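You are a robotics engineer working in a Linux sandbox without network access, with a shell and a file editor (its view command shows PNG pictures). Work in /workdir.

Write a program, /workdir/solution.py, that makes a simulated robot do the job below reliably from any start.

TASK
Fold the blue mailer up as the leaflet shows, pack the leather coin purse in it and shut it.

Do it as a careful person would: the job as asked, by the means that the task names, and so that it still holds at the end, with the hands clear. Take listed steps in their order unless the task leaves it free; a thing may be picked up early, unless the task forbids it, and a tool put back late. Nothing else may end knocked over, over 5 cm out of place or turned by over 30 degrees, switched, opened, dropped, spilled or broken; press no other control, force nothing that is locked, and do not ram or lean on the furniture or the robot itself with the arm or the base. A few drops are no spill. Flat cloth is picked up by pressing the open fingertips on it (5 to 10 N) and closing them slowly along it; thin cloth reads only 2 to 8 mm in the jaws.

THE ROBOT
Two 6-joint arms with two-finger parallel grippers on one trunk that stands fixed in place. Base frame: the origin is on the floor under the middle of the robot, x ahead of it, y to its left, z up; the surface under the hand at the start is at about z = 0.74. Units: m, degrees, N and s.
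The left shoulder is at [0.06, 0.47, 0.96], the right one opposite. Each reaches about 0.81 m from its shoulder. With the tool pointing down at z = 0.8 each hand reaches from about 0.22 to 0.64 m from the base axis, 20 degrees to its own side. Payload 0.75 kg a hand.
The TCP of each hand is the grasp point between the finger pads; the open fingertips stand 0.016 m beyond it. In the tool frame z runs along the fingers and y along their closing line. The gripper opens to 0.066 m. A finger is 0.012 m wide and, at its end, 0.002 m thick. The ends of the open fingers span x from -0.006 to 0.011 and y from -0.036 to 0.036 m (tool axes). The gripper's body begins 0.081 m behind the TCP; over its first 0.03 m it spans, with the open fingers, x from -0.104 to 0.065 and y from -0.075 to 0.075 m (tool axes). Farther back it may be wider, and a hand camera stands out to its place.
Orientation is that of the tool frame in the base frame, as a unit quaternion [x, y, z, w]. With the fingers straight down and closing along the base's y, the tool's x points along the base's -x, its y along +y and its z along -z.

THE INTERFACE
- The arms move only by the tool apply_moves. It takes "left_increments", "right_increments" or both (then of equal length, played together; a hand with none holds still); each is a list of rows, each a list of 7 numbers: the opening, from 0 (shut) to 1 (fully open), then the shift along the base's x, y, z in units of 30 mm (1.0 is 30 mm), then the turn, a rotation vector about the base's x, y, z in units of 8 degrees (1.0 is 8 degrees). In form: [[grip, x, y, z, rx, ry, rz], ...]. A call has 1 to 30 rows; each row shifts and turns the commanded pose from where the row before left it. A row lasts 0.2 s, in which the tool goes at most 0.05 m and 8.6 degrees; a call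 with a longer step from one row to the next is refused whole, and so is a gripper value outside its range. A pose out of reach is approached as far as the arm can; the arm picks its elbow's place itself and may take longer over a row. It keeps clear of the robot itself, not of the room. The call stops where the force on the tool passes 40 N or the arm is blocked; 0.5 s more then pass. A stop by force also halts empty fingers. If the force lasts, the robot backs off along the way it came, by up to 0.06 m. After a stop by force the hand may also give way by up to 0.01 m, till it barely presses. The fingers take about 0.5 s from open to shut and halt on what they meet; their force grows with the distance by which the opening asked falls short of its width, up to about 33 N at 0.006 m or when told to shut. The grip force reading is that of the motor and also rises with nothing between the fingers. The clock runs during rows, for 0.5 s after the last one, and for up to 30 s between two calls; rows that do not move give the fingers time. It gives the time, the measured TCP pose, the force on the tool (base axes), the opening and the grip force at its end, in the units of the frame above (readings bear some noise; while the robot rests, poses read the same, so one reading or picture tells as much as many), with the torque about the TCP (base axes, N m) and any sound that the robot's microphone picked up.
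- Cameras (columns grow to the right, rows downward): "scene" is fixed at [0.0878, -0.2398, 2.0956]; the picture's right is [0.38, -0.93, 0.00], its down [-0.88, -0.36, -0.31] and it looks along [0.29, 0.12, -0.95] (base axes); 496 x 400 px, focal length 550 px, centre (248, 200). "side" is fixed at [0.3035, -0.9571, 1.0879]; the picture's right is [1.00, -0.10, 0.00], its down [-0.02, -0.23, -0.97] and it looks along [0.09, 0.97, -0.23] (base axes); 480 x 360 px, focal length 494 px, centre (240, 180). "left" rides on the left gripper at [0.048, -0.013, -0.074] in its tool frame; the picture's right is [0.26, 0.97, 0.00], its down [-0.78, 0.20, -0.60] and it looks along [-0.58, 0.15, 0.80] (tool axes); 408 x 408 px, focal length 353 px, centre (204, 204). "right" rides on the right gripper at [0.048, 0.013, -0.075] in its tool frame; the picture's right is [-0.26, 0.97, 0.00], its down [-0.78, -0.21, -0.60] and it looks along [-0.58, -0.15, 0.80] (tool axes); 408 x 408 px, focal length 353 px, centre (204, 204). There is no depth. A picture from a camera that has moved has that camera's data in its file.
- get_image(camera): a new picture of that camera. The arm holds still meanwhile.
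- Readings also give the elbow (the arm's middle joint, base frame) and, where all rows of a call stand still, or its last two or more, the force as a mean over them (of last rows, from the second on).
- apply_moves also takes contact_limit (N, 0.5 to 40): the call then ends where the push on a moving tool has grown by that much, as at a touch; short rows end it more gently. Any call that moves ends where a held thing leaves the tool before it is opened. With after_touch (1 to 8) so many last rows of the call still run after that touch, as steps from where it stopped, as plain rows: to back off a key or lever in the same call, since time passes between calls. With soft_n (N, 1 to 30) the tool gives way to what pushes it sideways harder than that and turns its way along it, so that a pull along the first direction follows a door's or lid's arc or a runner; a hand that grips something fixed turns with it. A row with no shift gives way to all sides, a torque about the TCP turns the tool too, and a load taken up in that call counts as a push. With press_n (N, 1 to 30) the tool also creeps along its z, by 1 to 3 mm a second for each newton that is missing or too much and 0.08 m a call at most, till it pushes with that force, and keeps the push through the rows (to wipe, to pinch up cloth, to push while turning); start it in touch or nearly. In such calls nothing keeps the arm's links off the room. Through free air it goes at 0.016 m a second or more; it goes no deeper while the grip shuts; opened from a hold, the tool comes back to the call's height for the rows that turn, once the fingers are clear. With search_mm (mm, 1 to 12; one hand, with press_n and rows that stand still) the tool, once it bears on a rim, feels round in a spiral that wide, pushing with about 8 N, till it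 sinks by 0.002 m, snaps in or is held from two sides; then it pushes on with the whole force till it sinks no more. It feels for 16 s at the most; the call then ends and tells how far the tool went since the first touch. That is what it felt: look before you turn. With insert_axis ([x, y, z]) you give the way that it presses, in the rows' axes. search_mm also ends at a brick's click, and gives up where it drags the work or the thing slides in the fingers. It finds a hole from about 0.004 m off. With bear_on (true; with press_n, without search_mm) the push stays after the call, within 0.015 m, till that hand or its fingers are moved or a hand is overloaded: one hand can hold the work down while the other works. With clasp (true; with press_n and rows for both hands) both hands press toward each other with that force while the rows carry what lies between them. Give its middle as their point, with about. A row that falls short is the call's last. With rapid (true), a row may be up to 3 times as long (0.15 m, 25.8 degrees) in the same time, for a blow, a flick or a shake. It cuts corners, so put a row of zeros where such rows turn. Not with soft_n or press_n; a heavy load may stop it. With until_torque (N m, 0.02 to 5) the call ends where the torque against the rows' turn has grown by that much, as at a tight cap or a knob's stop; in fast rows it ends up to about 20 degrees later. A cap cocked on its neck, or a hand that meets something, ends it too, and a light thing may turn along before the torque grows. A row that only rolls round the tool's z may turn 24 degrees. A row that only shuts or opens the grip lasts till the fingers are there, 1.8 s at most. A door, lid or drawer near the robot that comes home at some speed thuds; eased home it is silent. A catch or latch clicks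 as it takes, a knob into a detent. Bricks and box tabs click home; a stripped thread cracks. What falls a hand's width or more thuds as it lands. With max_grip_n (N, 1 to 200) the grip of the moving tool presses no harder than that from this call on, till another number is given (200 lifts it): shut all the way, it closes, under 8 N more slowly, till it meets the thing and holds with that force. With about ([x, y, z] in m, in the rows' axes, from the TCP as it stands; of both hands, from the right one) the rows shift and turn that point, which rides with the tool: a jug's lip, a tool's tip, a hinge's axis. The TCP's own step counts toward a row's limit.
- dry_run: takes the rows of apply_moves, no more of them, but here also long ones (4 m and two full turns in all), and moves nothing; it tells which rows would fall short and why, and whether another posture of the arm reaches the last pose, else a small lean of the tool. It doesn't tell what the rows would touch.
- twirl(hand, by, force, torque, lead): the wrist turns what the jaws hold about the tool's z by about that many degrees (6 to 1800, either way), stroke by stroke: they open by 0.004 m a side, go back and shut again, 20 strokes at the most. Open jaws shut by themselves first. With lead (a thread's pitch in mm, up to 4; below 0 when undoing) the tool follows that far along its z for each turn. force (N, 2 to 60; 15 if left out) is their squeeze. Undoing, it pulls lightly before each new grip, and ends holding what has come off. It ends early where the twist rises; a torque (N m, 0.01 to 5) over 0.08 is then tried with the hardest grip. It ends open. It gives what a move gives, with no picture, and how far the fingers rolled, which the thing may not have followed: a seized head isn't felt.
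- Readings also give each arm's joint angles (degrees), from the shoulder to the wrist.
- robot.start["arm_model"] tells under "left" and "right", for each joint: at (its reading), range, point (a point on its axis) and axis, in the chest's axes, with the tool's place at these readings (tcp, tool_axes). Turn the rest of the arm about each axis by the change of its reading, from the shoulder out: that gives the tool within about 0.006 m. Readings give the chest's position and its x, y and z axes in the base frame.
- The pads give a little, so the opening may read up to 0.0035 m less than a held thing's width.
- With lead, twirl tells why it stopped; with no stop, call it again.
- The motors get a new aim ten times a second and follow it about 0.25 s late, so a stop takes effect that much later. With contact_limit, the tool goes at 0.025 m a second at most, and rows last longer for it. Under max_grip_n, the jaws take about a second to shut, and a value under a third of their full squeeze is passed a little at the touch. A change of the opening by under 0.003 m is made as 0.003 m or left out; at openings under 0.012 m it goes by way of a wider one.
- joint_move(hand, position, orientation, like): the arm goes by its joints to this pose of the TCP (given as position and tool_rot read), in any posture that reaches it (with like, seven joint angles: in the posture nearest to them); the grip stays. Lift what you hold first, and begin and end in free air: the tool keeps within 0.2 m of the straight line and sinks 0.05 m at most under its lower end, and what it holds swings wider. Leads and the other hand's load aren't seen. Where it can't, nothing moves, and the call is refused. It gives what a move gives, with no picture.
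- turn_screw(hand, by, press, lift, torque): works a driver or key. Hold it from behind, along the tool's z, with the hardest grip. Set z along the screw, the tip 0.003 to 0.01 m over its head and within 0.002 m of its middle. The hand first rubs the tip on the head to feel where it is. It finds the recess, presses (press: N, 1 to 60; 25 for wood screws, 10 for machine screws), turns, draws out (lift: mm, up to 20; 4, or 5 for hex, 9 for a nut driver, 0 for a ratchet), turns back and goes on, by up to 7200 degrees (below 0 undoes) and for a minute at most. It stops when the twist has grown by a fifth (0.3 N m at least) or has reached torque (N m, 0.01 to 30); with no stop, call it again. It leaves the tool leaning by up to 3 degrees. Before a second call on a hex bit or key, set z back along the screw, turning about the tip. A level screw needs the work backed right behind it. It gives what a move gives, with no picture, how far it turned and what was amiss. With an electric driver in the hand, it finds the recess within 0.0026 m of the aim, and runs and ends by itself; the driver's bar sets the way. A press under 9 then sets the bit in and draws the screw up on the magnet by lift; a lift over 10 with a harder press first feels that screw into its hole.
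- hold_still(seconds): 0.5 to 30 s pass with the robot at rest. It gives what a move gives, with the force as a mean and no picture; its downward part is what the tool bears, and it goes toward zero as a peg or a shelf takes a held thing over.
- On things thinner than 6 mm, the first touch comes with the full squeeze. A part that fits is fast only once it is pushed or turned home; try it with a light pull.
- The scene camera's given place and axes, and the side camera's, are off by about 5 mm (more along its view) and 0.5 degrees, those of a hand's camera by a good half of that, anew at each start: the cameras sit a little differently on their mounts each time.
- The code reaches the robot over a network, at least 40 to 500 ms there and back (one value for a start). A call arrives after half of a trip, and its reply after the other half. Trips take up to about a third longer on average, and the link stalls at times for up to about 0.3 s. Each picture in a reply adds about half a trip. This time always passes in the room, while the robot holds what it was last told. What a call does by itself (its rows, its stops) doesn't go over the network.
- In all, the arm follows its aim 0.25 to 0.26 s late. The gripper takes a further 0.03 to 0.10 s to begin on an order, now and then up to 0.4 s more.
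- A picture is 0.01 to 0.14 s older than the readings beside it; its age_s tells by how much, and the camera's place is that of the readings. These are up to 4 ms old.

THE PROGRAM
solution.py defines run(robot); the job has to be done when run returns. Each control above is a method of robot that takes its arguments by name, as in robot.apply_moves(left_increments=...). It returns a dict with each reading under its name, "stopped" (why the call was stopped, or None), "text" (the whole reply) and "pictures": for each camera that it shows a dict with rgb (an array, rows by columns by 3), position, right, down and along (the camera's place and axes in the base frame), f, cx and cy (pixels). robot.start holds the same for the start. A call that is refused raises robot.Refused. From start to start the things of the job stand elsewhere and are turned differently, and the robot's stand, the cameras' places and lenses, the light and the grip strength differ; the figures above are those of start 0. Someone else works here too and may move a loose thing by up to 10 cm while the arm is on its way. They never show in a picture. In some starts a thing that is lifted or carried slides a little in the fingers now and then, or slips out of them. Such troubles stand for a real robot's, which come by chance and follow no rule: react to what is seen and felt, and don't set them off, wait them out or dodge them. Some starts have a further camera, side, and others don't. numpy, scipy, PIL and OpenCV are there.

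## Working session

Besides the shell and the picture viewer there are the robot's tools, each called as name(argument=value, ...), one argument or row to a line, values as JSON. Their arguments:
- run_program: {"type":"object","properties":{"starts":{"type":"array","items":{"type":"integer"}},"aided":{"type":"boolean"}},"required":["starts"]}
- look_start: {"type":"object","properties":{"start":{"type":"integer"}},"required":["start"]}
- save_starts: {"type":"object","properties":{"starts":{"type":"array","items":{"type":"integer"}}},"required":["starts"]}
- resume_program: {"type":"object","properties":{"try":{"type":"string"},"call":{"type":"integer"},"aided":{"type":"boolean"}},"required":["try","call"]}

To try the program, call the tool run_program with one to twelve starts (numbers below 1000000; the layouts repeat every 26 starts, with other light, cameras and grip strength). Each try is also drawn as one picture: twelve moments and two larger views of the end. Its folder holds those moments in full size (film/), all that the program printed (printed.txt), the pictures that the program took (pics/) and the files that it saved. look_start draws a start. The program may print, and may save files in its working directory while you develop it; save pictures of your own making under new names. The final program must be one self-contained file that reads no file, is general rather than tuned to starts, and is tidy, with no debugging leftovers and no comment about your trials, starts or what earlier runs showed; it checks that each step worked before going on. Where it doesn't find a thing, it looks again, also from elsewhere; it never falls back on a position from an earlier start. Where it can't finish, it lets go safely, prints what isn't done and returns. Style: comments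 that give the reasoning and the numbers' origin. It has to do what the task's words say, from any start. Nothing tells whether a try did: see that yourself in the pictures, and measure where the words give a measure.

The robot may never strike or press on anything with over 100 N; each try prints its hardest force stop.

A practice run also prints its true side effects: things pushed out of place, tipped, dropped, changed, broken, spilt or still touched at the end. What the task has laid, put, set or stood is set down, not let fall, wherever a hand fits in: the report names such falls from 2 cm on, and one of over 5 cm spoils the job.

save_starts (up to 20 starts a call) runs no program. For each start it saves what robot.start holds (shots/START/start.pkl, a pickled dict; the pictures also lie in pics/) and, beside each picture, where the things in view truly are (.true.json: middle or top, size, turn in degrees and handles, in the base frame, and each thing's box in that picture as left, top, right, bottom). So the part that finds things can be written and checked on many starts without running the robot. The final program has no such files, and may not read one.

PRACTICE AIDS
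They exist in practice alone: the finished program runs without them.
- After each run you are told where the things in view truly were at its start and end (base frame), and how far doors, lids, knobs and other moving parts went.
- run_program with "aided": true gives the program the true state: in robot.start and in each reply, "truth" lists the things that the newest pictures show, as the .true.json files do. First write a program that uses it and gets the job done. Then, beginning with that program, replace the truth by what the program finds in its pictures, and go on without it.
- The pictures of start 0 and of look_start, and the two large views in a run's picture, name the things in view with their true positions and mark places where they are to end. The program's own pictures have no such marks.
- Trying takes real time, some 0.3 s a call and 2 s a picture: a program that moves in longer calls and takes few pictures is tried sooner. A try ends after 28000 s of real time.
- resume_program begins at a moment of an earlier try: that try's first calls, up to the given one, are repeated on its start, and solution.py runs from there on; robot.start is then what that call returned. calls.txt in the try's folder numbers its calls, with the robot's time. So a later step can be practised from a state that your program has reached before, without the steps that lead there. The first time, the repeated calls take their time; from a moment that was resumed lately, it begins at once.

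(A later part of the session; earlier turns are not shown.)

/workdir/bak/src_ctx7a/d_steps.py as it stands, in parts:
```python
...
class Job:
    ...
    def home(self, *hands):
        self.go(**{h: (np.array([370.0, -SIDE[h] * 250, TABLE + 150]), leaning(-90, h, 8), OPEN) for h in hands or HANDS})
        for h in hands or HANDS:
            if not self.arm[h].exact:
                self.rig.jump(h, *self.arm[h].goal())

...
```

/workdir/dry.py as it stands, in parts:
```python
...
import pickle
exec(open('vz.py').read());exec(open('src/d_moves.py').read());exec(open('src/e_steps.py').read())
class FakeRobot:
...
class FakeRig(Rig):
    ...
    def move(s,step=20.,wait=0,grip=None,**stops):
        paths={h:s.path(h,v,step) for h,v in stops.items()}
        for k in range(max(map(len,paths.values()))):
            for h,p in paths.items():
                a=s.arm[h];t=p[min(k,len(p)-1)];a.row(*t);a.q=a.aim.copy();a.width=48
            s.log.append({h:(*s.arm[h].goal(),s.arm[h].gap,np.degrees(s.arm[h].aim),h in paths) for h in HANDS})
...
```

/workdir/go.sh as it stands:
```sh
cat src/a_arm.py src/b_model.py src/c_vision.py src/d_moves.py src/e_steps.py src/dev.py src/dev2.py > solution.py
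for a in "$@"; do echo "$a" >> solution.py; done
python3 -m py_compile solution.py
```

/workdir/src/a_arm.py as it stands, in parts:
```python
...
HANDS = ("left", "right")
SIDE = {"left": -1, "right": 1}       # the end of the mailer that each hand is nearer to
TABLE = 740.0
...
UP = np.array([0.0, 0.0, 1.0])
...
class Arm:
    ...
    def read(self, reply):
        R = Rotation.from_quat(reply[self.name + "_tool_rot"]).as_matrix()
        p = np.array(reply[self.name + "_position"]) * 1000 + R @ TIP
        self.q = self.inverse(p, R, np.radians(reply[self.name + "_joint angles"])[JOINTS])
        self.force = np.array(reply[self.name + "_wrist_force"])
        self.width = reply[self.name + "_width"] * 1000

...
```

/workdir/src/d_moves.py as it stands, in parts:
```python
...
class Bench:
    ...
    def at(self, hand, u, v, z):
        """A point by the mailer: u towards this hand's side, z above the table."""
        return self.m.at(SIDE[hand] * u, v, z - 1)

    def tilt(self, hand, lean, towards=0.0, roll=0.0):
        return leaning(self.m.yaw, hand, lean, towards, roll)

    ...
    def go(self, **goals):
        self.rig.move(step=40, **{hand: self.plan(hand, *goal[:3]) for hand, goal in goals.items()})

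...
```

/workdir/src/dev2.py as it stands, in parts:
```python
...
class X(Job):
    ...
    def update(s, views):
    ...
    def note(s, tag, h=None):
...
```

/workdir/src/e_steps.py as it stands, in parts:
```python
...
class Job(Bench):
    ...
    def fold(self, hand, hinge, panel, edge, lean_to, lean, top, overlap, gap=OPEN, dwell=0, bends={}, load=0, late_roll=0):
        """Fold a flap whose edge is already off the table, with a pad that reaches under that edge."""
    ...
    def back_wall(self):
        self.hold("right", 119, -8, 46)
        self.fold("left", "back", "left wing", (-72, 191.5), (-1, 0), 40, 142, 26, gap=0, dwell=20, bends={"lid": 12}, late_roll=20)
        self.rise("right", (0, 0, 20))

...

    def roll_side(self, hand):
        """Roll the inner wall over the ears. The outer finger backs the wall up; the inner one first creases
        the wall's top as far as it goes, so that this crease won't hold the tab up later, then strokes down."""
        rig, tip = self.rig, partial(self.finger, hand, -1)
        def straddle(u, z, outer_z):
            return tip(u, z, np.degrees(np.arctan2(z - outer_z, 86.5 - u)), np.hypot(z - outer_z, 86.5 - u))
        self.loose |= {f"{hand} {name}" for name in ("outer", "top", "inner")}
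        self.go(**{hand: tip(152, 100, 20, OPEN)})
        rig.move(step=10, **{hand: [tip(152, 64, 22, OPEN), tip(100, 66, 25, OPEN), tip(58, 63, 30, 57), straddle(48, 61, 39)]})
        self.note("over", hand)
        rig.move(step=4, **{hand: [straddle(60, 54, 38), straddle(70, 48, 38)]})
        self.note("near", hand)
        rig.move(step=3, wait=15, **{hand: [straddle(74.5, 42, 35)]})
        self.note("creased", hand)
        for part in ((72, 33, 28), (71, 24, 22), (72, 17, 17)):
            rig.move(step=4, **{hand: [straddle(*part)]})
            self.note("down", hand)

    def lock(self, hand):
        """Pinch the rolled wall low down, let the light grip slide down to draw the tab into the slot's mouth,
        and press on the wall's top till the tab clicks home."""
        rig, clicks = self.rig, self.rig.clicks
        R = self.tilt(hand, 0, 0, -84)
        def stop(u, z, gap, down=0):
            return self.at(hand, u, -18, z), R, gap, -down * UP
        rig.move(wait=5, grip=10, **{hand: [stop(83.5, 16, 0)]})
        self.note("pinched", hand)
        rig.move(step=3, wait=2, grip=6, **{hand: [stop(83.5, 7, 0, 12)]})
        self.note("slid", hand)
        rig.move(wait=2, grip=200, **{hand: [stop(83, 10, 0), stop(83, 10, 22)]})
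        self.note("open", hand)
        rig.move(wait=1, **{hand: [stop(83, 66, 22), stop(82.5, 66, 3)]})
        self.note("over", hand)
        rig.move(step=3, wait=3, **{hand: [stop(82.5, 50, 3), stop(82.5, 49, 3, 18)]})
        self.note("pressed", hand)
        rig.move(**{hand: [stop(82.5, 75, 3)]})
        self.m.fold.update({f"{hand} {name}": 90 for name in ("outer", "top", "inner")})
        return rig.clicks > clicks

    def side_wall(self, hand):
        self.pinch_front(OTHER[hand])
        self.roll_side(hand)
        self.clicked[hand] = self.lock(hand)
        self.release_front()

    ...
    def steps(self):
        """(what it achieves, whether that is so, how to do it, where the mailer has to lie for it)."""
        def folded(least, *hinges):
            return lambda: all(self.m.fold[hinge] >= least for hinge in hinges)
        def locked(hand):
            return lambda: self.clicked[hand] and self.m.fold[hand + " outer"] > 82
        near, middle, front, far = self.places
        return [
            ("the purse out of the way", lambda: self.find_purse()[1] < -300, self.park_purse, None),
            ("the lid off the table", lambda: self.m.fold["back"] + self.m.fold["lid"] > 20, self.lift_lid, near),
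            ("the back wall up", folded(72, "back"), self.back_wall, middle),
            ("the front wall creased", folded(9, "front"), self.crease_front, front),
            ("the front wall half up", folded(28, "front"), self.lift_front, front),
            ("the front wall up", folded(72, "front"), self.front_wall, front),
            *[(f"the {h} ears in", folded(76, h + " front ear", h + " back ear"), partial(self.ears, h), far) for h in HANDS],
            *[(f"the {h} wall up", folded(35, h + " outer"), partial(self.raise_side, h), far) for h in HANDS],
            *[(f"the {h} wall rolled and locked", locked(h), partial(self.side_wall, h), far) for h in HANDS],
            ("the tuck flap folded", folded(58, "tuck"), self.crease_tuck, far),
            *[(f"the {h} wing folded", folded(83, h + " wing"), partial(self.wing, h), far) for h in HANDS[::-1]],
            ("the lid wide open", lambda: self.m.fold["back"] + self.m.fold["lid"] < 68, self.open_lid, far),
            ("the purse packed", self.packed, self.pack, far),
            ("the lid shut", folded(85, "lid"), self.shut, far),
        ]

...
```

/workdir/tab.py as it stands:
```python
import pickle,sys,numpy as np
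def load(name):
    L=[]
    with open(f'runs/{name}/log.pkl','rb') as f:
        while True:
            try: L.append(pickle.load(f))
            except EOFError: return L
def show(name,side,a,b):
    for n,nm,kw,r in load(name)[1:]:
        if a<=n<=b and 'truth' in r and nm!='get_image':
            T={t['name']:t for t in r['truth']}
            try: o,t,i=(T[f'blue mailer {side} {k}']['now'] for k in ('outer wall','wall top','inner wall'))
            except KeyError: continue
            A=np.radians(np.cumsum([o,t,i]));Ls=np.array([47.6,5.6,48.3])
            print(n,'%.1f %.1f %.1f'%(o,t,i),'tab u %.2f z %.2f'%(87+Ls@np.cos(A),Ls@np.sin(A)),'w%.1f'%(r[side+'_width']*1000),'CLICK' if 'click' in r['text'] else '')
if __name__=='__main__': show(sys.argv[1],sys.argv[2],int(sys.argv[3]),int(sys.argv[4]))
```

```bash
cd /workdir && cat > ser.py <<'E'
import sys
from tab import load
def ser(name,part,a=0,b=9999):
    last=None;out=[]
    for n,nm,kw,r in load(name)[1:]:
        if a<=n<=b:
            for t in r.get('truth',[]):
                if t['name']=='blue mailer '+part and (last is None or abs(t['now']-last)>0.6): last=t['now'];out.append(f"{n}:{last:.0f}")
    return ' '.join(out)
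if __name__=='__main__':
    for r in sys.argv[2:]: print(r,ser(r,sys.argv[1]))
E
python3 ser.py "back wall" 060_start3 060_start8 060_start12 060_start21; python3 ser.py "front wall" 060_start3 060_start8; grep -E "=====|folded|tipped" runs/060_start8/out.txt | sed -E 's/at \[[^]]*\] //; s/\|.*//' | cut -c1-120 | head -20
```

```text
060_start3 1:-0 105:22 106:4 111:4 112:61 113:62 114:32 115:29 122:28 131:85 132:84 133:84 141:80 159:81 183:79 208:78 222:89 223:87 224:84 225:82 245:81 252:88 253:84 254:83 255:81 268:80 306:79 316:80 319:81 321:82 325:83 334:82 342:81 359:80
060_start8 1:-0 95:23 96:3 101:4 102:61 103:62 104:31 105:29 121:86 129:84 130:83 131:79 148:80 150:79 173:78 205:78 221:91 222:82 223:80 224:79 251:91 252:84 253:81 254:80 297:81 299:81 300:82 306:83 323:82 339:82 363:81
060_start12 1:-0 123:22 124:3 128:2 129:4 130:60 131:61 132:30 133:28 134:28 149:84 159:80 176:81 179:80 201:79 240:90 241:84 242:83 243:81 262:80 270:89 271:84 272:84 273:81 312:80 337:79 347:80 349:81 352:82 356:83 365:82 373:81 390:80
060_start21 1:-0 92:22 93:4 97:3 98:4 99:60 100:61 101:28 103:28 118:84 128:79 144:77 145:81 146:79 188:78 209:89 210:79 211:78 212:77 239:89 240:81 241:80 242:79 285:78 295:77 297:75 309:76 311:77 312:78 313:79 314:80 357:79
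060_start3 1:0 158:42 159:19 179:81 180:83 181:45 197:140 198:143 199:85 208:89 230:85 238:89 253:90 255:89 260:86 268:89 293:92 294:91 298:86 306:90 326:86 334:90 349:86 359:90 367:89 373:89 374:86
060_start8 1:0 148:41 149:19 169:79 170:81 171:44 187:140 188:144 189:86 207:90 229:86 237:89 252:90 254:89 259:86 267:90 307:86 315:90 329:86 339:89 353:86 363:89 376:86
57 ===== 0 the purse out of the way t=111
76 ===== 1 the lid off the table t=137
110 ===== 2 the back wall up t=198
119 folded l err [0.8 3.4 3.5] F [-3.  6. 11.] w0.0 back=140? LBE=-3 lid=11 RBE=-4 tuck=-8 
120 folded l err [0.8 3.4 3.5] F [-3.  6. 11.] w0.0 back=144? LBE=-14 lid=6 RBE=-14 tuck=-10 
127 ===== 3 the front wall creased t=249
148 tipped l err [ 2.1 -2.3 -0.6] F [10. 10. -9.] w1.5 back=80 front=41 
159 ===== 4 the front wall half up t=327
169 folded l err [-0.6  2.6 -1.1] F [-12. -13.   0.] w40.3 back=78 front=79 
170 folded l err [-0.6  2.6 -1.1] F [-12. -13.   0.] w40.3 back=78 front=81 
179 ===== 5 the front wall up t=380
187 folded l err [-2.   1.5 -1. ] F [-12. -11.   8.] w0.0 back=78 front=140 LFE=-3 RFE=-5 
188 folded l err [-2.   1.5 -1. ] F [-12. -11.   8.] w0.0 back=78 front=144 LFE=-12 RFE=-12 
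195 ===== 6 the left ears in t=424
234 ===== 7 the right ears in t=507
264 ===== 8 the left wall rolled and locked t=575
```

```bash
cd /workdir && for r in 3 8 12 21; do sed -n '/===== 3/,/===== 4/p' runs/060_start$r/out.txt | grep -E "slid|hold|look" | sed -E 's/err \[[^]]*\] //; s/\|.*//' | cut -c1-110 | head -5; done; sed -n 128,134p runs/060_start8/calls.txt | cut -c1-150; python3 ser.py lid 060_start8 060_start21
```

```text
141 slid l at [-84.   28.5   0.9] F [-12. -11.  10.] w0.0 back=80 
141 slid r at [230.1  38.7   3.5] F [-5.  3. -0.] w0.0 back=80 
146 look [-0.5  0.6 -0.2]  
151 hold r at [ 16.3 -75.2   2.8] F [-2. -0. 22.] w0.0 back=79 
153 look [-0.1  0.8 -0. ]  
131 slid l at [-119.3  164.9    1.2] F [-10. -15.  11.] w0.0 back=79 
131 slid r at [184.9 175.    1.5] F [  8. -15.  14.] w0.0 back=79 
136 look [0.1 0.6 0.1]  
141 hold r at [ 16.8 -76.    2.3] F [-5.  2. 24.] w0.0 back=79 
143 look [-0.2  0.8  0.1]  
159 slid l at [-114.4   74.7    0.9] F [ -8. -11.  10.] w0.0 back=80 
159 slid r at [198.2  55.5  -0.4] F [  6. -14.  11.] w0.0 back=80 
164 look [ 0.9 -0.  -0.1]  
169 hold r at [ 16.1 -76.    1.4] F [ 3. -3. 28.] w0.0 back=79 
171 look [ 0.5  0.9 -0.1]  
128 slid l at [-119.3   52.4    1.9] F [ -8. -14.  14.] w0.0 back=79 
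128 slid r at [190.2  78.3   1.8] F [  5. -11.  12.] w0.0 back=79 
133 look [ 0.5 -0.   0. ]  
138 hold r at [ 16.  -74.9   2.2] F [-5.  4. 23.] w0.0 back=79 
140 look [0.6 0.6 0. ]  
128 254.8 s apply_moves
129 255.9 s apply_moves
130 257.3 s apply_moves
131 261.1 s apply_moves
132 262.6 s apply_moves
133 266.8 s apply_moves
134 266.9 s get_image
060_start8 1:-0 95:15 96:-1 102:12 103:11 104:1 106:1 118:9 119:11 120:6 121:2 132:0 148:-1 150:-0
060_start21 5:-0 92:15 93:-1 99:12 100:11 101:1 115:8 116:14 117:12 118:1 129:0 144:2 145:-1 146:-0
```

```bash
cd /workdir
python3 - <<'E'
s=open('src/e_steps.py').read()
a=s.index("    def roll_side(self, hand):");b=s.index("    def side_wall(self, hand):")
s=s[:a]+'''    def roll_side(self, hand):
        """The inner finger rolls the inner wall over the ears while the outer one backs the wall up."""
        rig, tip = self.rig, partial(self.finger, hand, -1)
        def straddle(u, z, outer_z):
            return tip(u, z, np.degrees(np.arctan2(z - outer_z, 87 - u)), np.hypot(z - outer_z, 87 - u))
        self.loose |= {f"{hand} {name}" for name in ("outer", "top", "inner")}
        self.go(**{hand: tip(152, 100, 18, 56)})
        rig.move(step=10, **{hand: [tip(152, 64, 18, 56), tip(100, 66, 24, 50), straddle(48, 61, 39)]})
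        self.note("over", hand)
        for part in (((47, 50, 35),), ((49, 40, 30), (54, 30, 25)), ((61, 24, 23),)):
            rig.move(step=5, **{hand: [straddle(*p) for p in part]})
            self.note("down", hand)

    def lock(self, hand):
        """Pinch the rolled wall low down, let a light grip slide down to draw the tab into its slot,
        and press on the wall's top to send it home."""
        rig, clicks = self.rig, self.rig.clicks
        R = self.tilt(hand, 0, 0, -90)
        def stop(u, z, gap, down=0):
            return self.at(hand, u, -14, z), R, gap, -down * UP
        rig.move(step=5, **{hand: [stop(77, 15, 21)]})
        self.note("low", hand)
        rig.move(wait=3, **{hand: [stop(83, 15, 0)]})
        self.note("pinched", hand)
        rig.move(wait=2, grip=7, **{hand: [stop(83, 15, 0)]})
        rig.move(step=3, wait=2, **{hand: [stop(83, 6, 0, 14)]})
        self.note("slid", hand)
        rig.move(wait=2, grip=200, **{hand: [stop(83, 8, 0), stop(83, 8, 22)]})
        self.note("open", hand)
        rig.move(wait=1, **{hand: [stop(83, 66, 22), stop(82.5, 66, 3)]})
        self.note("over", hand)
        rig.move(step=3, wait=3, **{hand: [stop(82.5, 50, 3), stop(82.5, 49, 3, 18)]})
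        self.note("pressed", hand)
        rig.move(**{hand: [stop(82.5, 75, 3)]})
        self.m.fold.update({f"{hand} {name}": 90 for name in ("outer", "top", "inner")})
        return rig.clicks > clicks

'''+s[b:]
s=s.replace('(-1, 0), 40, 142, 26, gap=0','(-1, 0), 40, 150, 26, gap=0')
s=s.replace('''            *[(f"the {h} wall up", folded(35, h + " outer"), partial(self.raise_side, h), far) for h in HANDS],''','''            *[(f"the {h} wall up", raised(h), partial(self.raise_side, h), far) for h in HANDS],''')
s=s.replace('''        def locked(hand):
''','''        def raised(hand):
            return lambda: self.m.at(SIDE[hand] * 185.5, 0, 0, hand + " inner")[2] > TABLE + 62
        def locked(hand):
''')
open('src/e_steps.py','w').write(s)
E
python3 t5.py 3 8 ; sed -n '/def track/,/^def leaflet/p' src/c_vision.py; sed -n '/^class Patches/,/^def track/p' src/c_vision.py
```

```text
(drawn)(drawn)3 [367.  77. 367.  77. 417.   0. 417.   0.] [lift: hh12] [back: lw589] [pack: rw589]
8 [257.  40. 285.  40. 410.   0. 355.   0.] [lift: hh14 rplate3] [back: lleaf-9 lplate-3] [fw: lplate0] [earsl: lleaf12 lplate-2] [earsr: rplate-2] [shut: rq46 171]
def track(mailer, views, loose):
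    """The mailer as the views show it. loose: the creases that may be far from what is expected."""
    mailer, patches = mailer.copy(), Patches(mailer, views)
    patches.search(mailer, loose)
    moved = mailer.copy()
    moved.x, moved.y, moved.yaw, _ = locate(views[0], views[0].card, mailer_shape(mailer), np.array([mailer.x, mailer.y]), 140,
                                            mailer.yaw + np.arange(-36, 37, 3), 3)
    if patches.cost(moved) < 0.85 * patches.cost(mailer):
        mailer = moved
        patches.search(mailer, loose)
    doubts = {hinge: 8.0 if hinge in loose else 2.0 for hinge in mailer.fold}
    _, counts = fit(mailer, views, doubts, (0.8, 0.2), (8, 5, 3, 2))
    return mailer, counts.sum()


def leaflet_foot(view):
class Patches:
    """Scores guesses of the mailer by areas: card should show where it is, wood where it is not, and
    each face should be evenly lit. Unlike edges, this also tells far guesses apart."""

    def __init__(self, mailer, views):
        self.views, self.known = [], {}
        for view in views:
            middle = mailer.at(0, 40, 30)
            scale = view.f / np.linalg.norm(middle - view.place[:3, 3])
            steps = np.arange(-260, 260, 4.0) * scale
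            pixels = (view.project(middle) + block(steps, steps, [0])[:, :2])[None]
            card, shade = (view.sample(channel, pixels)[0] for channel in (view.card, view.shade))
            sure = np.abs(card) > 0.9
            self.views.append((view.place[:3, 3], view.rays(pixels[0, sure]), card[sure] > 0, shade[sure]))

    def cost(self, mailer):
        frames, total = mailer.frames(), 0
        for k, (eye, rays, card, shade) in enumerate(self.views):
            nearest, owner = np.full(len(rays), np.inf), np.zeros(len(rays), int)
            for number, (R, t) in enumerate(frames.values()):
                key = (k, number, R.round(4).tobytes(), t.round(2).tobytes())
                    depth = depth_on(number, R, t, eye, rays)[0]
                    hits = np.flatnonzero(np.isfinite(depth))
                    self.known[key] = hits, depth[hits]
                hits, depth = self.known[key]
                front = depth < nearest[hits]
                nearest[hits[front]], owner[hits[front]] = depth[front], number
            covered = np.isfinite(nearest)
            owner, shade = owner[covered & card], shade[covered & card]
            mean = np.bincount(owner, shade) / np.maximum(np.bincount(owner), 1)
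            total += (covered != card).sum() + 0.6 * np.minimum(((shade - mean[owner]) / 0.2) ** 2, 1).sum()
        return total

    def search(self, mailer, hinges):
        """Try each of these creases all through its range, alone and against the next one out."""
        expected = dict(mailer.fold)
        def cost(folds):
            mailer.fold = folds
            return self.cost(mailer) + 0.05 * sum(abs(folds[h] - expected[h]) for h in hinges)
        moves = [{h: 1} for h in hinges] + [{a: 1, b: -1} for a in hinges for b in hinges if a in ancestors(b)[1:]]
        best = dict(expected)
        for steps in (np.arange(-120, 121, 6), np.arange(-40, 41, 4), np.arange(-6, 7, 2)):
            for move in moves:
                guesses = [{**best, **{h: best[h] + sense * step for h, sense in move.items()}} for step in steps]
                best = min([best] + [g for g in guesses if all(LEAST.get(h, -6) <= g[h] <= 130 for h in move)], key=cost)
        mailer.fold = best


def track(mailer, views, loose):
```

```bash
cd /workdir && sh go.sh
```

```text
(no output)
```

run_program(
  starts=[0,5,18],
  aided=true,
)

```text
start 0: the program ran to its end; ended at 1353 s after 618 calls; force stops 0; side effects: none; picture: runs/062_start0/film.png
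truly, at the start (base frame, m): blue mailer middle [0.323, -0.042, 0.741], turned -115.0 degrees; leather coin purse middle [0.514, -0.305, 0.752], turned 37.0 degrees; blue mailer inside top [0.327, -0.043, 0.742], turned -115.0 degrees; blue mailer left outer wall middle [0.369, 0.059, 0.741], turned to -0.0 degrees (shut 90.0, open 0.0); blue mailer left wall top middle [0.38, 0.083, 0.741], turned to -0.0 degrees (shut 90.0, open 0.0); blue mailer left front ear middle [0.3, 0.085, 0.741], turned to -0.0 degrees (shut 90.0, open 0.0); blue mailer left inner wall middle [0.391, 0.107, 0.741], turned to 0.0 degrees (shut 90.0, open 0.0); blue mailer left back ear middle [0.434, 0.024, 0.741], turned to 0.0 degrees (shut 90.0, open 0.0); blue mailer front wall middle [0.255, -0.011, 0.741], turned to 0.0 degrees (shut 90.0, open 0.0); blue mailer back wall middle [0.391, -0.073, 0.741], turned to -0.0 degrees (shut 90.0, open 0.0); blue mailer left lid wing middle [0.499, -0.019, 0.741], turned to 0.0 degrees (shut 90.0, open 0.0); blue mailer lid middle [0.458, -0.104, 0.741], turned to -0.0 degrees (shut 90.0, open 0.0); blue mailer right outer wall middle [0.277, -0.143, 0.741], turned to -0.0 degrees (shut 90.0, open 0.0); blue mailer right front ear middle [0.212, -0.108, 0.741], turned to -0.0 degrees (shut 90.0, open 0.0); blue mailer right back ear middle [0.345, -0.169, 0.741], turned to 0.0 degrees (shut 90.0, open 0.0); blue mailer right wall top middle [0.266, -0.167, 0.741], turned to 0.0 degrees (shut 90.0, open 0.0)
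truly, at the end (base frame, m): blue mailer middle [0.41, 0.0, 0.741], turned -84.0 degrees; leather coin purse middle [0.413, 0.002, 0.754], turned 95.0 degrees; blue mailer inside top [0.414, 0.001, 0.742], turned -84.0 degrees; blue mailer left lid wing middle [0.4, 0.075, 0.805], turned to 95.3 degrees (shut 90.0, open 0.0); blue mailer left wall top middle [0.401, 0.084, 0.789], turned to 94.4 degrees (shut 90.0, open 0.0); blue mailer right lid wing middle [0.416, -0.075, 0.805], turned to 95.7 degrees (shut 90.0, open 0.0); blue mailer right wall top middle [0.418, -0.084, 0.789], turned to 87.5 degrees (shut 90.0, open 0.0); blue mailer left front ear middle [0.372, 0.081, 0.763], turned to 89.4 degrees (shut 90.0, open 0.0); blue mailer left outer wall middle [0.401, 0.087, 0.765], turned to 89.4 degrees (shut 90.0, open 0.0); blue mailer right front ear middle [0.389, -0.087, 0.763], turned to 89.4 degrees (shut 90.0, open 0.0); blue mailer left inner wall middle [0.401, 0.081, 0.765], turned to 84.7 degrees (shut 90.0, open 0.0); blue mailer right outer wall middle [0.418, -0.087, 0.765], turned to 89.4 degrees (shut 90.0, open 0.0); blue mailer left back ear middle [0.43, 0.087, 0.763], turned to 89.4 degrees (shut 90.0, open 0.0); blue mailer right inner wall middle [0.418, -0.08, 0.766], turned to 91.6 degrees (shut 90.0, open 0.0); blue mailer right back ear middle [0.447, -0.081, 0.763], turned to 89.4 degrees (shut 90.0, open 0.0); blue mailer tuck flap middle [0.361, -0.005, 0.838], turned to 61.7 degrees (shut 90.0, open 0.0)
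truly, parts that move: blue mailer left outer wall turns from 90 (shut) to 0 (open) degrees: -0 at the start, -0 to 90.6 on the way, 89.4 at the end; blue mailer left wall top turns from 90 (shut) to 0 (open) degrees: -0 at the start, -0.1 to 94.7 on the way, 94.4 at the end; blue mailer left front ear turns from 90 (shut) to 0 (open) degrees: -0 at the start, -17.5 to 145.6 on the way, 89.4 at the end; blue mailer left inner wall turns from 90 (shut) to 0 (open) degrees: 0 at the start, -1.5 to 110 on the way, 84.7 at the end; blue mailer left back ear turns from 90 (shut) to 0 (open) degrees: 0 at the start, -13.2 to 149.8 on the way, 89.4 at the end; blue mailer front wall turns from 90 (shut) to 0 (open) degrees: 0 at the start, 0 to 146.1 on the way, 90.8 at the end; blue mailer back wall turns from 90 (shut) to 0 (open) degrees: -0 at the start, -0 to 91.6 on the way, 90.9 at the end; blue mailer left lid wing turns from 90 (shut) to 0 (open) degrees: 0 at the start, -0.3 to 159.1 on the way, 95.3 at the end

start 5: the program ran to its end; ended at 1186 s after 497 calls; force stops 0; side effects: none; picture: runs/062_start5/film.png
truly, at the start (base frame, m): blue mailer middle [0.28, -0.02, 0.741], turned -99.0 degrees; leather coin purse middle [0.401, -0.249, 0.752], turned 108.0 degrees; blue mailer inside top [0.284, -0.021, 0.742], turned -99.0 degrees; blue mailer left back ear middle [0.368, 0.073, 0.741], turned to 0.0 degrees (shut 90.0, open 0.0); blue mailer left outer wall middle [0.297, 0.089, 0.741], turned to -0.0 degrees (shut 90.0, open 0.0); blue mailer left wall top middle [0.301, 0.116, 0.741], turned to -0.0 degrees (shut 90.0, open 0.0); blue mailer left inner wall middle [0.305, 0.141, 0.741], turned to 0.0 degrees (shut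 90.0, open 0.0); blue mailer left lid wing middle [0.443, 0.05, 0.741], turned to 0.0 degrees (shut 90.0, open 0.0); blue mailer back wall middle [0.354, -0.032, 0.741], turned to -0.0 degrees (shut 90.0, open 0.0); blue mailer left front ear middle [0.223, 0.096, 0.741], turned to -0.0 degrees (shut 90.0, open 0.0); blue mailer lid middle [0.427, -0.043, 0.741], turned to -0.0 degrees (shut 90.0, open 0.0); blue mailer front wall middle [0.206, -0.009, 0.741], turned to 0.0 degrees (shut 90.0, open 0.0); blue mailer tuck flap middle [0.496, -0.054, 0.741], turned to -0.0 degrees (shut 90.0, open 0.0); blue mailer right back ear middle [0.336, -0.136, 0.741], turned to 0.0 degrees (shut 90.0, open 0.0); blue mailer right outer wall middle [0.263, -0.13, 0.741], turned to -0.0 degrees (shut 90.0, open 0.0); blue mailer right lid wing middle [0.414, -0.136, 0.741], turned to 0.0 degrees (shut 90.0, open 0.0)
truly, at the end (base frame, m): blue mailer middle [0.392, 0.008, 0.741], turned -88.0 degrees; leather coin purse middle [0.392, 0.007, 0.754], turned 92.0 degrees; blue mailer inside top [0.396, 0.008, 0.742], turned -88.0 degrees; blue mailer left wall top middle [0.389, 0.093, 0.789], turned to 90.0 degrees (shut 90.0, open 0.0); blue mailer right wall top middle [0.394, -0.076, 0.789], turned to 95.1 degrees (shut 90.0, open 0.0); blue mailer left front ear middle [0.36, 0.092, 0.764], turned to 89.4 degrees (shut 90.0, open 0.0); blue mailer left outer wall middle [0.389, 0.096, 0.765], turned to 89.4 degrees (shut 90.0, open 0.0); blue mailer right outer wall middle [0.394, -0.079, 0.765], turned to 89.4 degrees (shut 90.0, open 0.0); blue mailer left inner wall middle [0.39, 0.089, 0.766], turned to 89.1 degrees (shut 90.0, open 0.0); blue mailer left lid wing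 middle [0.389, 0.084, 0.77], turned to 94.4 degrees (shut 90.0, open 0.0); blue mailer right inner wall middle [0.394, -0.073, 0.765], turned to 84.0 degrees (shut 90.0, open 0.0); blue mailer right lid wing middle [0.394, -0.068, 0.77], turned to 93.6 degrees (shut 90.0, open 0.0); blue mailer left back ear middle [0.418, 0.093, 0.763], turned to 89.4 degrees (shut 90.0, open 0.0); blue mailer right back ear middle [0.423, -0.075, 0.763], turned to 89.4 degrees (shut 90.0, open 0.0); blue mailer lid middle [0.392, 0.008, 0.787], turned to 91.2 degrees (shut 90.0, open 0.0); blue mailer front wall middle [0.34, 0.007, 0.765], turned to 89.3 degrees (shut 90.0, open 0.0)
truly, parts that move: blue mailer left back ear turns from 90 (shut) to 0 (open) degrees: 0 at the start, -12.8 to 145.1 on the way, 89.4 at the end; blue mailer left outer wall turns from 90 (shut) to 0 (open) degrees: -0 at the start, -0 to 90.7 on the way, 89.4 at the end; blue mailer left wall top turns from 90 (shut) to 0 (open) degrees: -0 at the start, -0.1 to 90.1 on the way, 90 at the end; blue mailer left inner wall turns from 90 (shut) to 0 (open) degrees: 0 at the start, -1 to 109.9 on the way, 89.1 at the end; blue mailer left lid wing turns from 90 (shut) to 0 (open) degrees: 0 at the start, -0.1 to 157.8 on the way, 94.4 at the end; blue mailer back wall turns from 90 (shut) to 0 (open) degrees: -0 at the start, -0 to 91.6 on the way, 89.5 at the end; blue mailer left front ear turns from 90 (shut) to 0 (open) degrees: -0 at the start, -6.7 to 146.3 on the way, 89.4 at the end; blue mailer lid turns from 90 (shut) to 0 (open) degrees: -0 at the start, -58.7 to 91.4 on the way, 91.2 at the end

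start 18: the program ran to its end; ended at 1153 s after 551 calls; force stops 0; side effects: none; picture: runs/062_start18/film.png
truly, at the start (base frame, m): blue mailer middle [0.368, 0.188, 0.741], turned -119.0 degrees; leather coin purse middle [0.51, -0.087, 0.752], turned -119.0 degrees; blue mailer inside top [0.372, 0.186, 0.742], turned -119.0 degrees; blue mailer right inner wall middle [0.29, 0.045, 0.741], turned to 0.0 degrees (shut 90.0, open 0.0); blue mailer right wall top middle [0.302, 0.067, 0.741], turned to -0.0 degrees (shut 90.0, open 0.0); blue mailer left front ear middle [0.355, 0.316, 0.741], turned to -0.0 degrees (shut 90.0, open 0.0); blue mailer left wall top middle [0.435, 0.308, 0.741], turned to -0.0 degrees (shut 90.0, open 0.0); blue mailer left inner wall middle [0.447, 0.331, 0.741], turned to 0.0 degrees (shut 90.0, open 0.0); blue mailer right outer wall middle [0.315, 0.09, 0.741], turned to -0.0 degrees (shut 90.0, open 0.0); blue mailer left outer wall middle [0.422, 0.285, 0.741], turned to -0.0 degrees (shut 90.0, open 0.0); blue mailer right back ear middle [0.382, 0.059, 0.741], turned to 0.0 degrees (shut 90.0, open 0.0); blue mailer right front ear middle [0.253, 0.13, 0.741], turned to -0.0 degrees (shut 90.0, open 0.0); blue mailer left back ear middle [0.484, 0.245, 0.741], turned to 0.0 degrees (shut 90.0, open 0.0); blue mailer right lid wing middle [0.455, 0.033, 0.741], turned to 0.0 degrees (shut 90.0, open 0.0); blue mailer front wall middle [0.303, 0.224, 0.741], turned to 0.0 degrees (shut 90.0, open 0.0); blue mailer back wall middle [0.434, 0.152, 0.741], turned to -0.0 degrees (shut 90.0, open 0.0)
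truly, at the end (base frame, m): blue mailer middle [0.389, 0.018, 0.741], turned -87.0 degrees; leather coin purse middle [0.391, 0.008, 0.754], turned -88.0 degrees; blue mailer inside top [0.393, 0.018, 0.742], turned -87.0 degrees; blue mailer left wall top middle [0.385, 0.103, 0.789], turned to 83.3 degrees (shut 90.0, open 0.0); blue mailer right wall top middle [0.394, -0.066, 0.789], turned to 86.2 degrees (shut 90.0, open 0.0); blue mailer left outer wall middle [0.385, 0.105, 0.765], turned to 89.4 degrees (shut 90.0, open 0.0); blue mailer left inner wall middle [0.386, 0.099, 0.766], turned to 95.8 degrees (shut 90.0, open 0.0); blue mailer left lid wing middle [0.385, 0.095, 0.769], turned to 90.3 degrees (shut 90.0, open 0.0); blue mailer right outer wall middle [0.394, -0.069, 0.765], turned to 89.4 degrees (shut 90.0, open 0.0); blue mailer right inner wall middle [0.393, -0.063, 0.766], turned to 92.9 degrees (shut 90.0, open 0.0); blue mailer right lid wing middle [0.393, -0.059, 0.769], turned to 89.1 degrees (shut 90.0, open 0.0); blue mailer right back ear middle [0.422, -0.065, 0.763], turned to 89.4 degrees (shut 90.0, open 0.0); blue mailer lid middle [0.39, 0.018, 0.787], turned to 91.3 degrees (shut 90.0, open 0.0); blue mailer front wall middle [0.338, 0.016, 0.765], turned to 89.3 degrees (shut 90.0, open 0.0); blue mailer tuck flap middle [0.341, 0.016, 0.764], turned to 88.2 degrees (shut 90.0, open 0.0); blue mailer back wall middle [0.44, 0.021, 0.765], turned to 91.2 degrees (shut 90.0, open 0.0)
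truly, parts that move: blue mailer right inner wall turns from 90 (shut) to 0 (open) degrees: 0 at the start, 0 to 108.3 on the way, 92.9 at the end; blue mailer right wall top turns from 90 (shut) to 0 (open) degrees: -0 at the start, -0.1 to 101.2 on the way, 86.2 at the end; blue mailer left front ear turns from 90 (shut) to 0 (open) degrees: -0 at the start, -12 to 151.8 on the way, 89.4 at the end; blue mailer left wall top turns from 90 (shut) to 0 (open) degrees: -0 at the start, -0.1 to 90.8 on the way, 83.3 at the end; blue mailer left inner wall turns from 90 (shut) to 0 (open) degrees: 0 at the start, -0.8 to 109.7 on the way, 95.8 at the end; blue mailer right outer wall turns from 90 (shut) to 0 (open) degrees: -0 at the start, -0.1 to 90.7 on the way, 89.4 at the end; blue mailer left outer wall turns from 90 (shut) to 0 (open) degrees: -0 at the start, -0 to 90.7 on the way, 89.4 at the end; blue mailer right back ear turns from 90 (shut) to 0 (open) degrees: 0 at the start, -11.9 to 149.5 on the way, 89.4 at the end
```

```bash
cd /workdir && rm -rf bak/src_062 && cp -r src bak/src_062; cat > sm.py <<'E'
import sys,re
for r in sys.argv[1:]:
    L=open(f'runs/{r}/out.txt').read().split('\n');out=[];k=None
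    for i,l in enumerate(L):
        w=l.split(' ')
        if len(w)<2: continue
        if w[1]=='=====': out.append(f'\n{w[0]}#{w[2]}' if 0 else f'#{w[2]}@{w[0]}')
        elif w[1]=='RESCUE': out.append('R('+w[0]+':'+re.sub(r'^\d+ look (\[.*?\]) ','',L[i-1]).split('|')[0].strip()+')')
        elif w[1] in('MISHAP','FAILED','REFUSED'): out.append(l[:90])
        elif w[1]=='hold': out.append('h')
        elif 'click' in l: out.append('click')
        elif 'Error' in l: out.append(l)
    print(r,' '.join(out),[l for l in L if '=====' in l][-1].split()[-1],'\n')
E
python3 sm.py 062_start0 062_start5 062_start18
```

```text
062_start0 #0@57 #1@60 h #2@94 h #3@111 h #4@145 h #5@165 h R(181:front+27 LFE+6 RFE+6) #6@181 h R(196:front+29 LFE+4) #7@211 h R(226:front+24) #8@241 h #9@267 h R(293:LT-7 LI+5 RFE+3 RBE+3 RT-8 RI+9) #10@293 h click R(318:LFE-4 LT+25 LI-27) #11@318 h click R(346:RFE-3 RBE-3 RT-27) #12@346 h #13@367 h h h h #14@437 h h h #15@494 h R(514:tuck+27 LFE-4 LBE-6 RFE-5) #16@514 #17@533 h h h h 617 FAILED four attempts did not get the lid shut t=1206 

062_start5 #0@53 #1@73 h #2@107 h #3@124 h #4@158 h #5@178 h #6@194 h R(209:front+31) #7@224 h R(239:front+12) #8@254 h #9@280 h R(306:LT+5 LI-6 RFE+3 RBE+3 RT-22 RI+26) #10@306 h click R(331:LT+26 LI-25) #11@331 h click R(359:RT+25 RI-61) #12@359 h #13@380 h #14@399 h h #15@437 h R(457:tuck+62 LFE-3 LBE-6) #16@457 #17@476 h #END@497 t=1184 

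062_start18 #0@59 #1@85 h #2@120 h #3@137 h #4@171 h #5@191 h #6@207 h R(222:front+30) #7@237 h R(252:front+31 RFE+3) #8@267 h R(293:tuck+5 LT-18 LI+16) #9@293 h R(319:RT-16 RI+20) #10@319 h click R(347:lid+4 LT+31 LI-66 RBE+3) #11@347 h click R(375:RFE-3 RBE-5 RT+20 RI-20) #12@375 h #13@396 h h #14@434 h R(453:LW+112 RFE-3 RW-4) h h #15@491 h R(511:tuck+61 RW+4) #16@511 #17@530 h #END@551 t=1153 
```

View /workdir/runs/062_start5/film.png

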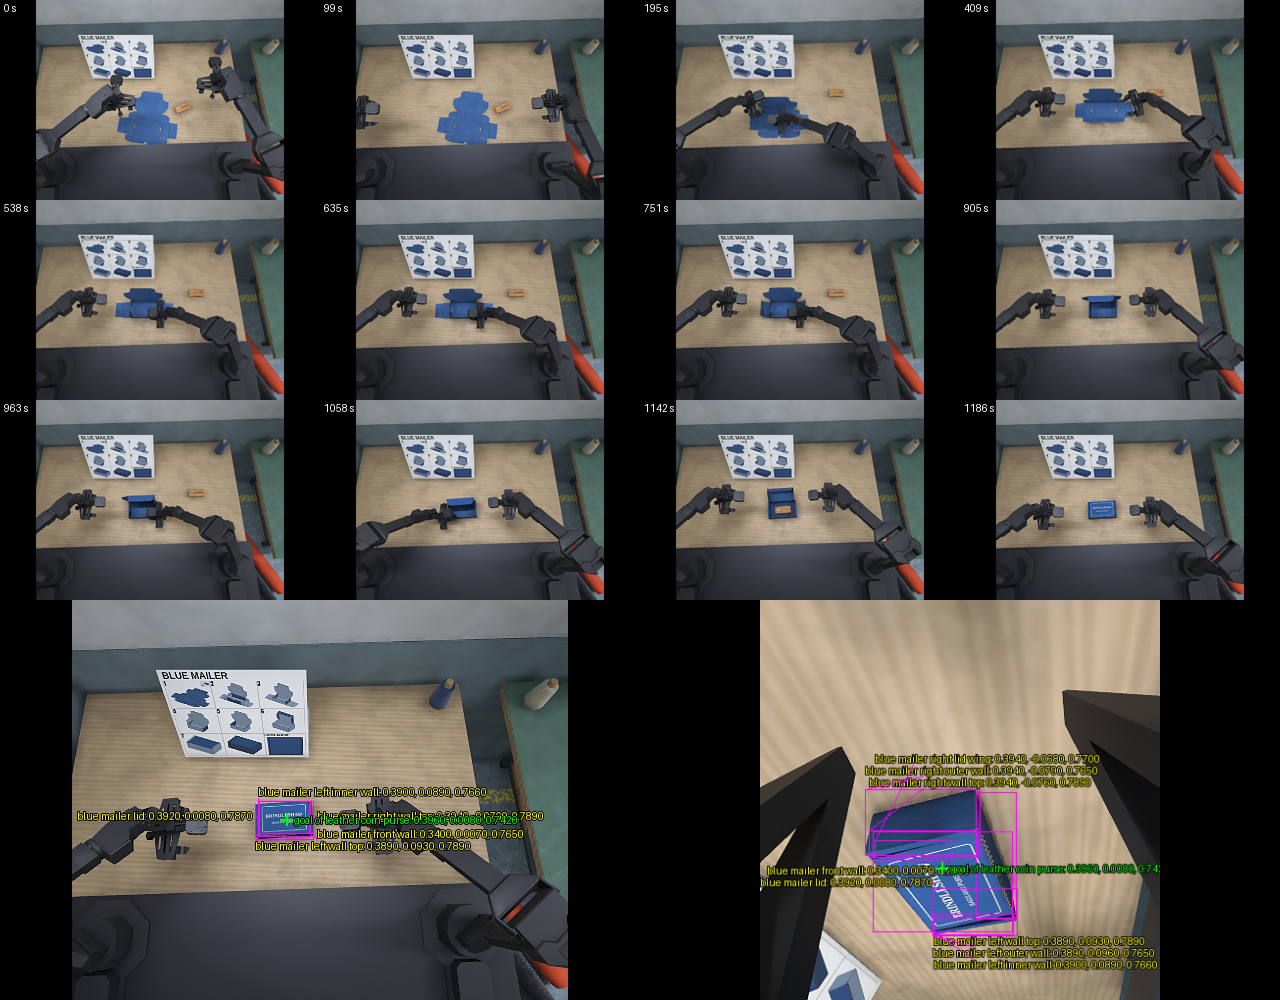

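```bash
cd /workdir && sed -n '/===== 12/,/===== 15/p' runs/062_start0/out.txt | grep -vE " hold |TEXT" | sed -E 's/at \[[^]]*\] //; s/\| [0-9]+ .*//; s/ [0-9.]+s$//' | cut -c1-130 | awk '!(/look/ && !/=/)' | head -60
```

```text
346 ===== 12 the tuck flap folded t=785
356 gripped r err [-0.7 -0.2 -2.2] F [  7. -12.   4.] w1.3  
358 bent r err [-1.2 -1.7  0.7] F [  6. -10.   9.] w1.3 lid=0 RW=-14 tuck=128 
367 look [0.3 0.6 0.1]  | RW=-1 tuck=68
367 ===== 13 the right wing folded t=845
375 half r err [2.2 4.1 3. ] F [-2. 14. -7.] w43.7 back=92 lid=11 RW=23 
376 swept r err [ 3.4  2.7 -2.1] F [  8. -10.   5.] w43.9 front=91 lid=7 RW=73 
377 squeezed r err [ 1.2  0.5 -3.5] F [  8. -12.   5.] w16.4 lid=-0 RW=159 
378 squeezed r err [ 1.2  0.5 -3.5] F [  8. -12.   5.] w16.4  
386 look [0.1 0.9 0.2] RW+4 | back=90? front=89? lid=-3? RW=77
399 look [0.6 1.  0.1]  | back=88? front=90? lid=1?
407 half r err [ 1.   0.1 -2. ] F [  6. -11.   5.] w43.7 back=90? 
408 swept r err [ 0.3 -0.4 -1.6] F [  6. -11.   4.] w43.7  
409 squeezed r err [ 0.6  0.1 -2.2] F [  7. -10.   6.] w16.4 RW=159 
410 squeezed r err [ 0.6  0.1 -2.2] F [  7. -10.   6.] w16.4  
418 look [0.7 1.  0.2]  | back=88? RW=77
426 half r err [-0.1 -1.2 -1.1] F [  7. -10.   4.] w43.9  
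427 swept r err [-0.9  0.2 -1.6] F [  5. -12.   4.] w43.9 RW=89 
428 squeezed r err [-0.1  1.  -2.5] F [ 4. -4.  4.] w16.2 RW=160 
429 squeezed r err [-0.1  1.  -2.5] F [ 4. -4.  4.] w16.2  
437 look [0.  0.9 0.2] RFE-3 | front=88? RW=96
437 ===== 14 the left wing folded t=989
445 half l err [-3.1  5.8  2.5] F [ 1. 13. -8.] w43.6 back=92 front=90 LW=21 lid=10? 
446 swept l err [-5.6  3.9 -3.3] F [ -8. -11.   4.] w43.4 LW=58 lid=7 
447 squeezed l err [-5.9  6.8 -1.3] F [-11.  -9.   5.] w16.6 back=93? LW=27 lid=16 
448 squeezed l err [-5.9  6.8 -1.3] F [-11.  -9.   5.] w16.6  
456 look [0.4 0.5 0.1] LBE-3 RFE-4 | back=90? lid=9?
464 half l err [-0.6  2.8  2.6] F [ 3. 10. -8.] w43.9 LW=45 lid=11? 
465 swept l err [-1.8  0.8 -2.5] F [ -7. -10.   6.] w43.9 LW=81 
466 squeezed l err [-0.9  1.  -2.2] F [ -8. -10.   6.] w16.7 LW=159 lid=8 
467 squeezed l err [-0.9  1.  -2.2] F [ -8. -10.   6.] w16.7  
475 look [0.9 1.2 0. ] LFE-3 LBE-4 LW+4 RFE-5 | front=88? LW=77 lid=5?
483 half l err [-0.3 -0.6 -1.8] F [-7. -9.  4.] w43.6 back=89? front=90 
484 swept l err [-0.3 -1.  -1.7] F [ -6. -10.   4.] w43.6 LW=84 
485 squeezed l err [-1.  -0.3 -2.5] F [ -8. -11.   5.] w16.9 LW=158 
486 squeezed l err [-1.  -0.3 -2.5] F [ -8. -11.   5.] w16.9  
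494 look [ 1.   1.1 -0.1] LFE-4 LBE-6 RFE-6 | LW=95
494 ===== 15 the lid wide open t=1118
```

```bash
cd /workdir && sed -n '/===== 15/,$p' runs/062_start0/out.txt | grep -vE "TEXT" | sed -E 's/ [0-9.]+s$//' | cut -c1-150 | head -36
```

```text
494 ===== 15 the lid wide open t=1118
498 hold l at [-31.5 -51.5  26.8] err [-0.4 -0.3 -2.2] F [-5. -4. 15.] w1.6  | 409 -0 -88.3 
500 look [ 1.5  1.7 -0.5] LFE-4 LBE-6 RFE-6 | 
503 gripped r at [ 52.8  23.4 152.8] err [-1.2  2.4 -1.1] F [ 7. -8.  4.] w1.3 tuck=72 | 410 -1 -88.4 
505 bent r at [ 51.2 137.6 119.5] err [-2.8 -1.5  2.9] F [  3. -15.   6.] w1.3 lid=-59 tuck=68 | 410 -1 -88.5 
514 look [0.4 0.2 0.2] tuck+27 LFE-4 LBE-6 RFE-5 | lid=-30?
514 RESCUE
514 ===== 16 the purse packed t=1174
515 purse scene [ 363.  -29. -110.] -0.33 
516 purse right [310. -60. -16.] -0.17 
517 purse scene [121.  99. -40.] 0.00 
519 purse right [ 514. -309. -142.] 0.92 
521 purse right [ 513. -309. -142.] 0.68 
523 purse r at [311.   92.3   8.1] err [ 0.1 -0.6 -1.9] F [0. 0. 8.] w44.6  | 410 -1 -88.3 
525 over r at [ -0.  -18.7  68.9] err [-0.  -3.7 -4.1] F [ 21. -14.  -0.] w44.6  | 410 -1 -88.3 
526 in r at [ 1.5  1.7 10.8] err [ 1.5 -0.3 -2.2] F [-4.  2.  9.] w44.6  | 410 -1 -88.3 
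528 out r at [ 59.3 -19.  101.3] err [-0.7  1.   1.3] F [-18.  12.  -2.] w54.7  | 410 -1 -88.3 
532 look [0.2 0.4 0.2]  | 
533 purse scene [411.  -5. -90.] 0.67 
533 ===== 17 the lid shut t=1206
536 hold l at [-88.3 -27.4  48.7] err [-0.3  0.6 -0.3] F [-2. -4. 23.] w0.0  | 410 -1 -88.3 
538 look [0.5 1.1 0.3]  | 
541 pushed r at [ 25.1  -2.  128.4] err [0.1 1.4 2.1] F [-7. 13. -5.] w61.7 back=91 lid=15 | 410 -1 -88.6 
542 pushed r at [ 24.5 -19.4 120.7] err [-0.5  2.3  3.2] F [-7. 12. -5.] w61.9 lid=28 | 410 -1 -88.6 
543 pushed r at [ 24.1 -28.7 114.4] err [-0.9  3.6  5.3] F [-6. 12. -5.] w61.9 lid=36 | 410 -1 -88.6 
544 pushed r at [ 23.5 -40.3  99.4] err [-1.5  1.1  0.4] F [-0.  4.  6.] w61.7 lid=50 | 410 -1 -88.6 
545 cornered r at [ 22.4 -24.2  98.1] err [-2.6 -1.1  4.1] F [-7.  7. -5.] w27.2 tuck=111 | 409 -1 -89.1 
546 entered r at [ 21.2 -29.6  69.7] err [-3.8 -4.6  2.9] F [  8. -11.  10.] w38.3 lid=69 tuck=104 | 409 -1 -89.0 
547 down r at [ 23.8 -50.2  57.3] err [-1.2  0.7  2.4] F [-1.  1.  8.] w49.7 lid=84 tuck=64 | 409 -1 -89.0 
548 pressed r at [ 25.9 -54.3  53.6] err [ 0.9 -3.4 -1.3] F [-2.  3. 14.] w49.7 front=92 lid=87 tuck=47 | 409 -1 -89.1 
549 off r at [ 25.4 -51.8  84.7] err [ 0.4 -1.4 -0.2] F [-4.  6. -7.] w49.7 lid=65 tuck=62 | 409 -1 -89.0 
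554 look [-0.   0.6  0.1] tuck+3 RFE-3 | lid=50?
557 hold l at [-88.  -28.1  48.5] err [ 0.  -0.1 -0.5] F [ 7.  7. 21.] w0.0  | 408 -4 -89.3 
559 look [0.6 1.2 0.4] RFE-4 | 
562 pushed r at [ 25.4  -9.  122. ] err [ 0.4 -0.2 -3.1] F [  7. -11.   3.] w61.6  | 407 -3 -89.3 1
563 pushed r at [ 24.3 -26.8 115.5] err [-0.7 -0.1  0.2] F [-7. 12. -7.] w61.6  | 407 -3 -89.4 1
```

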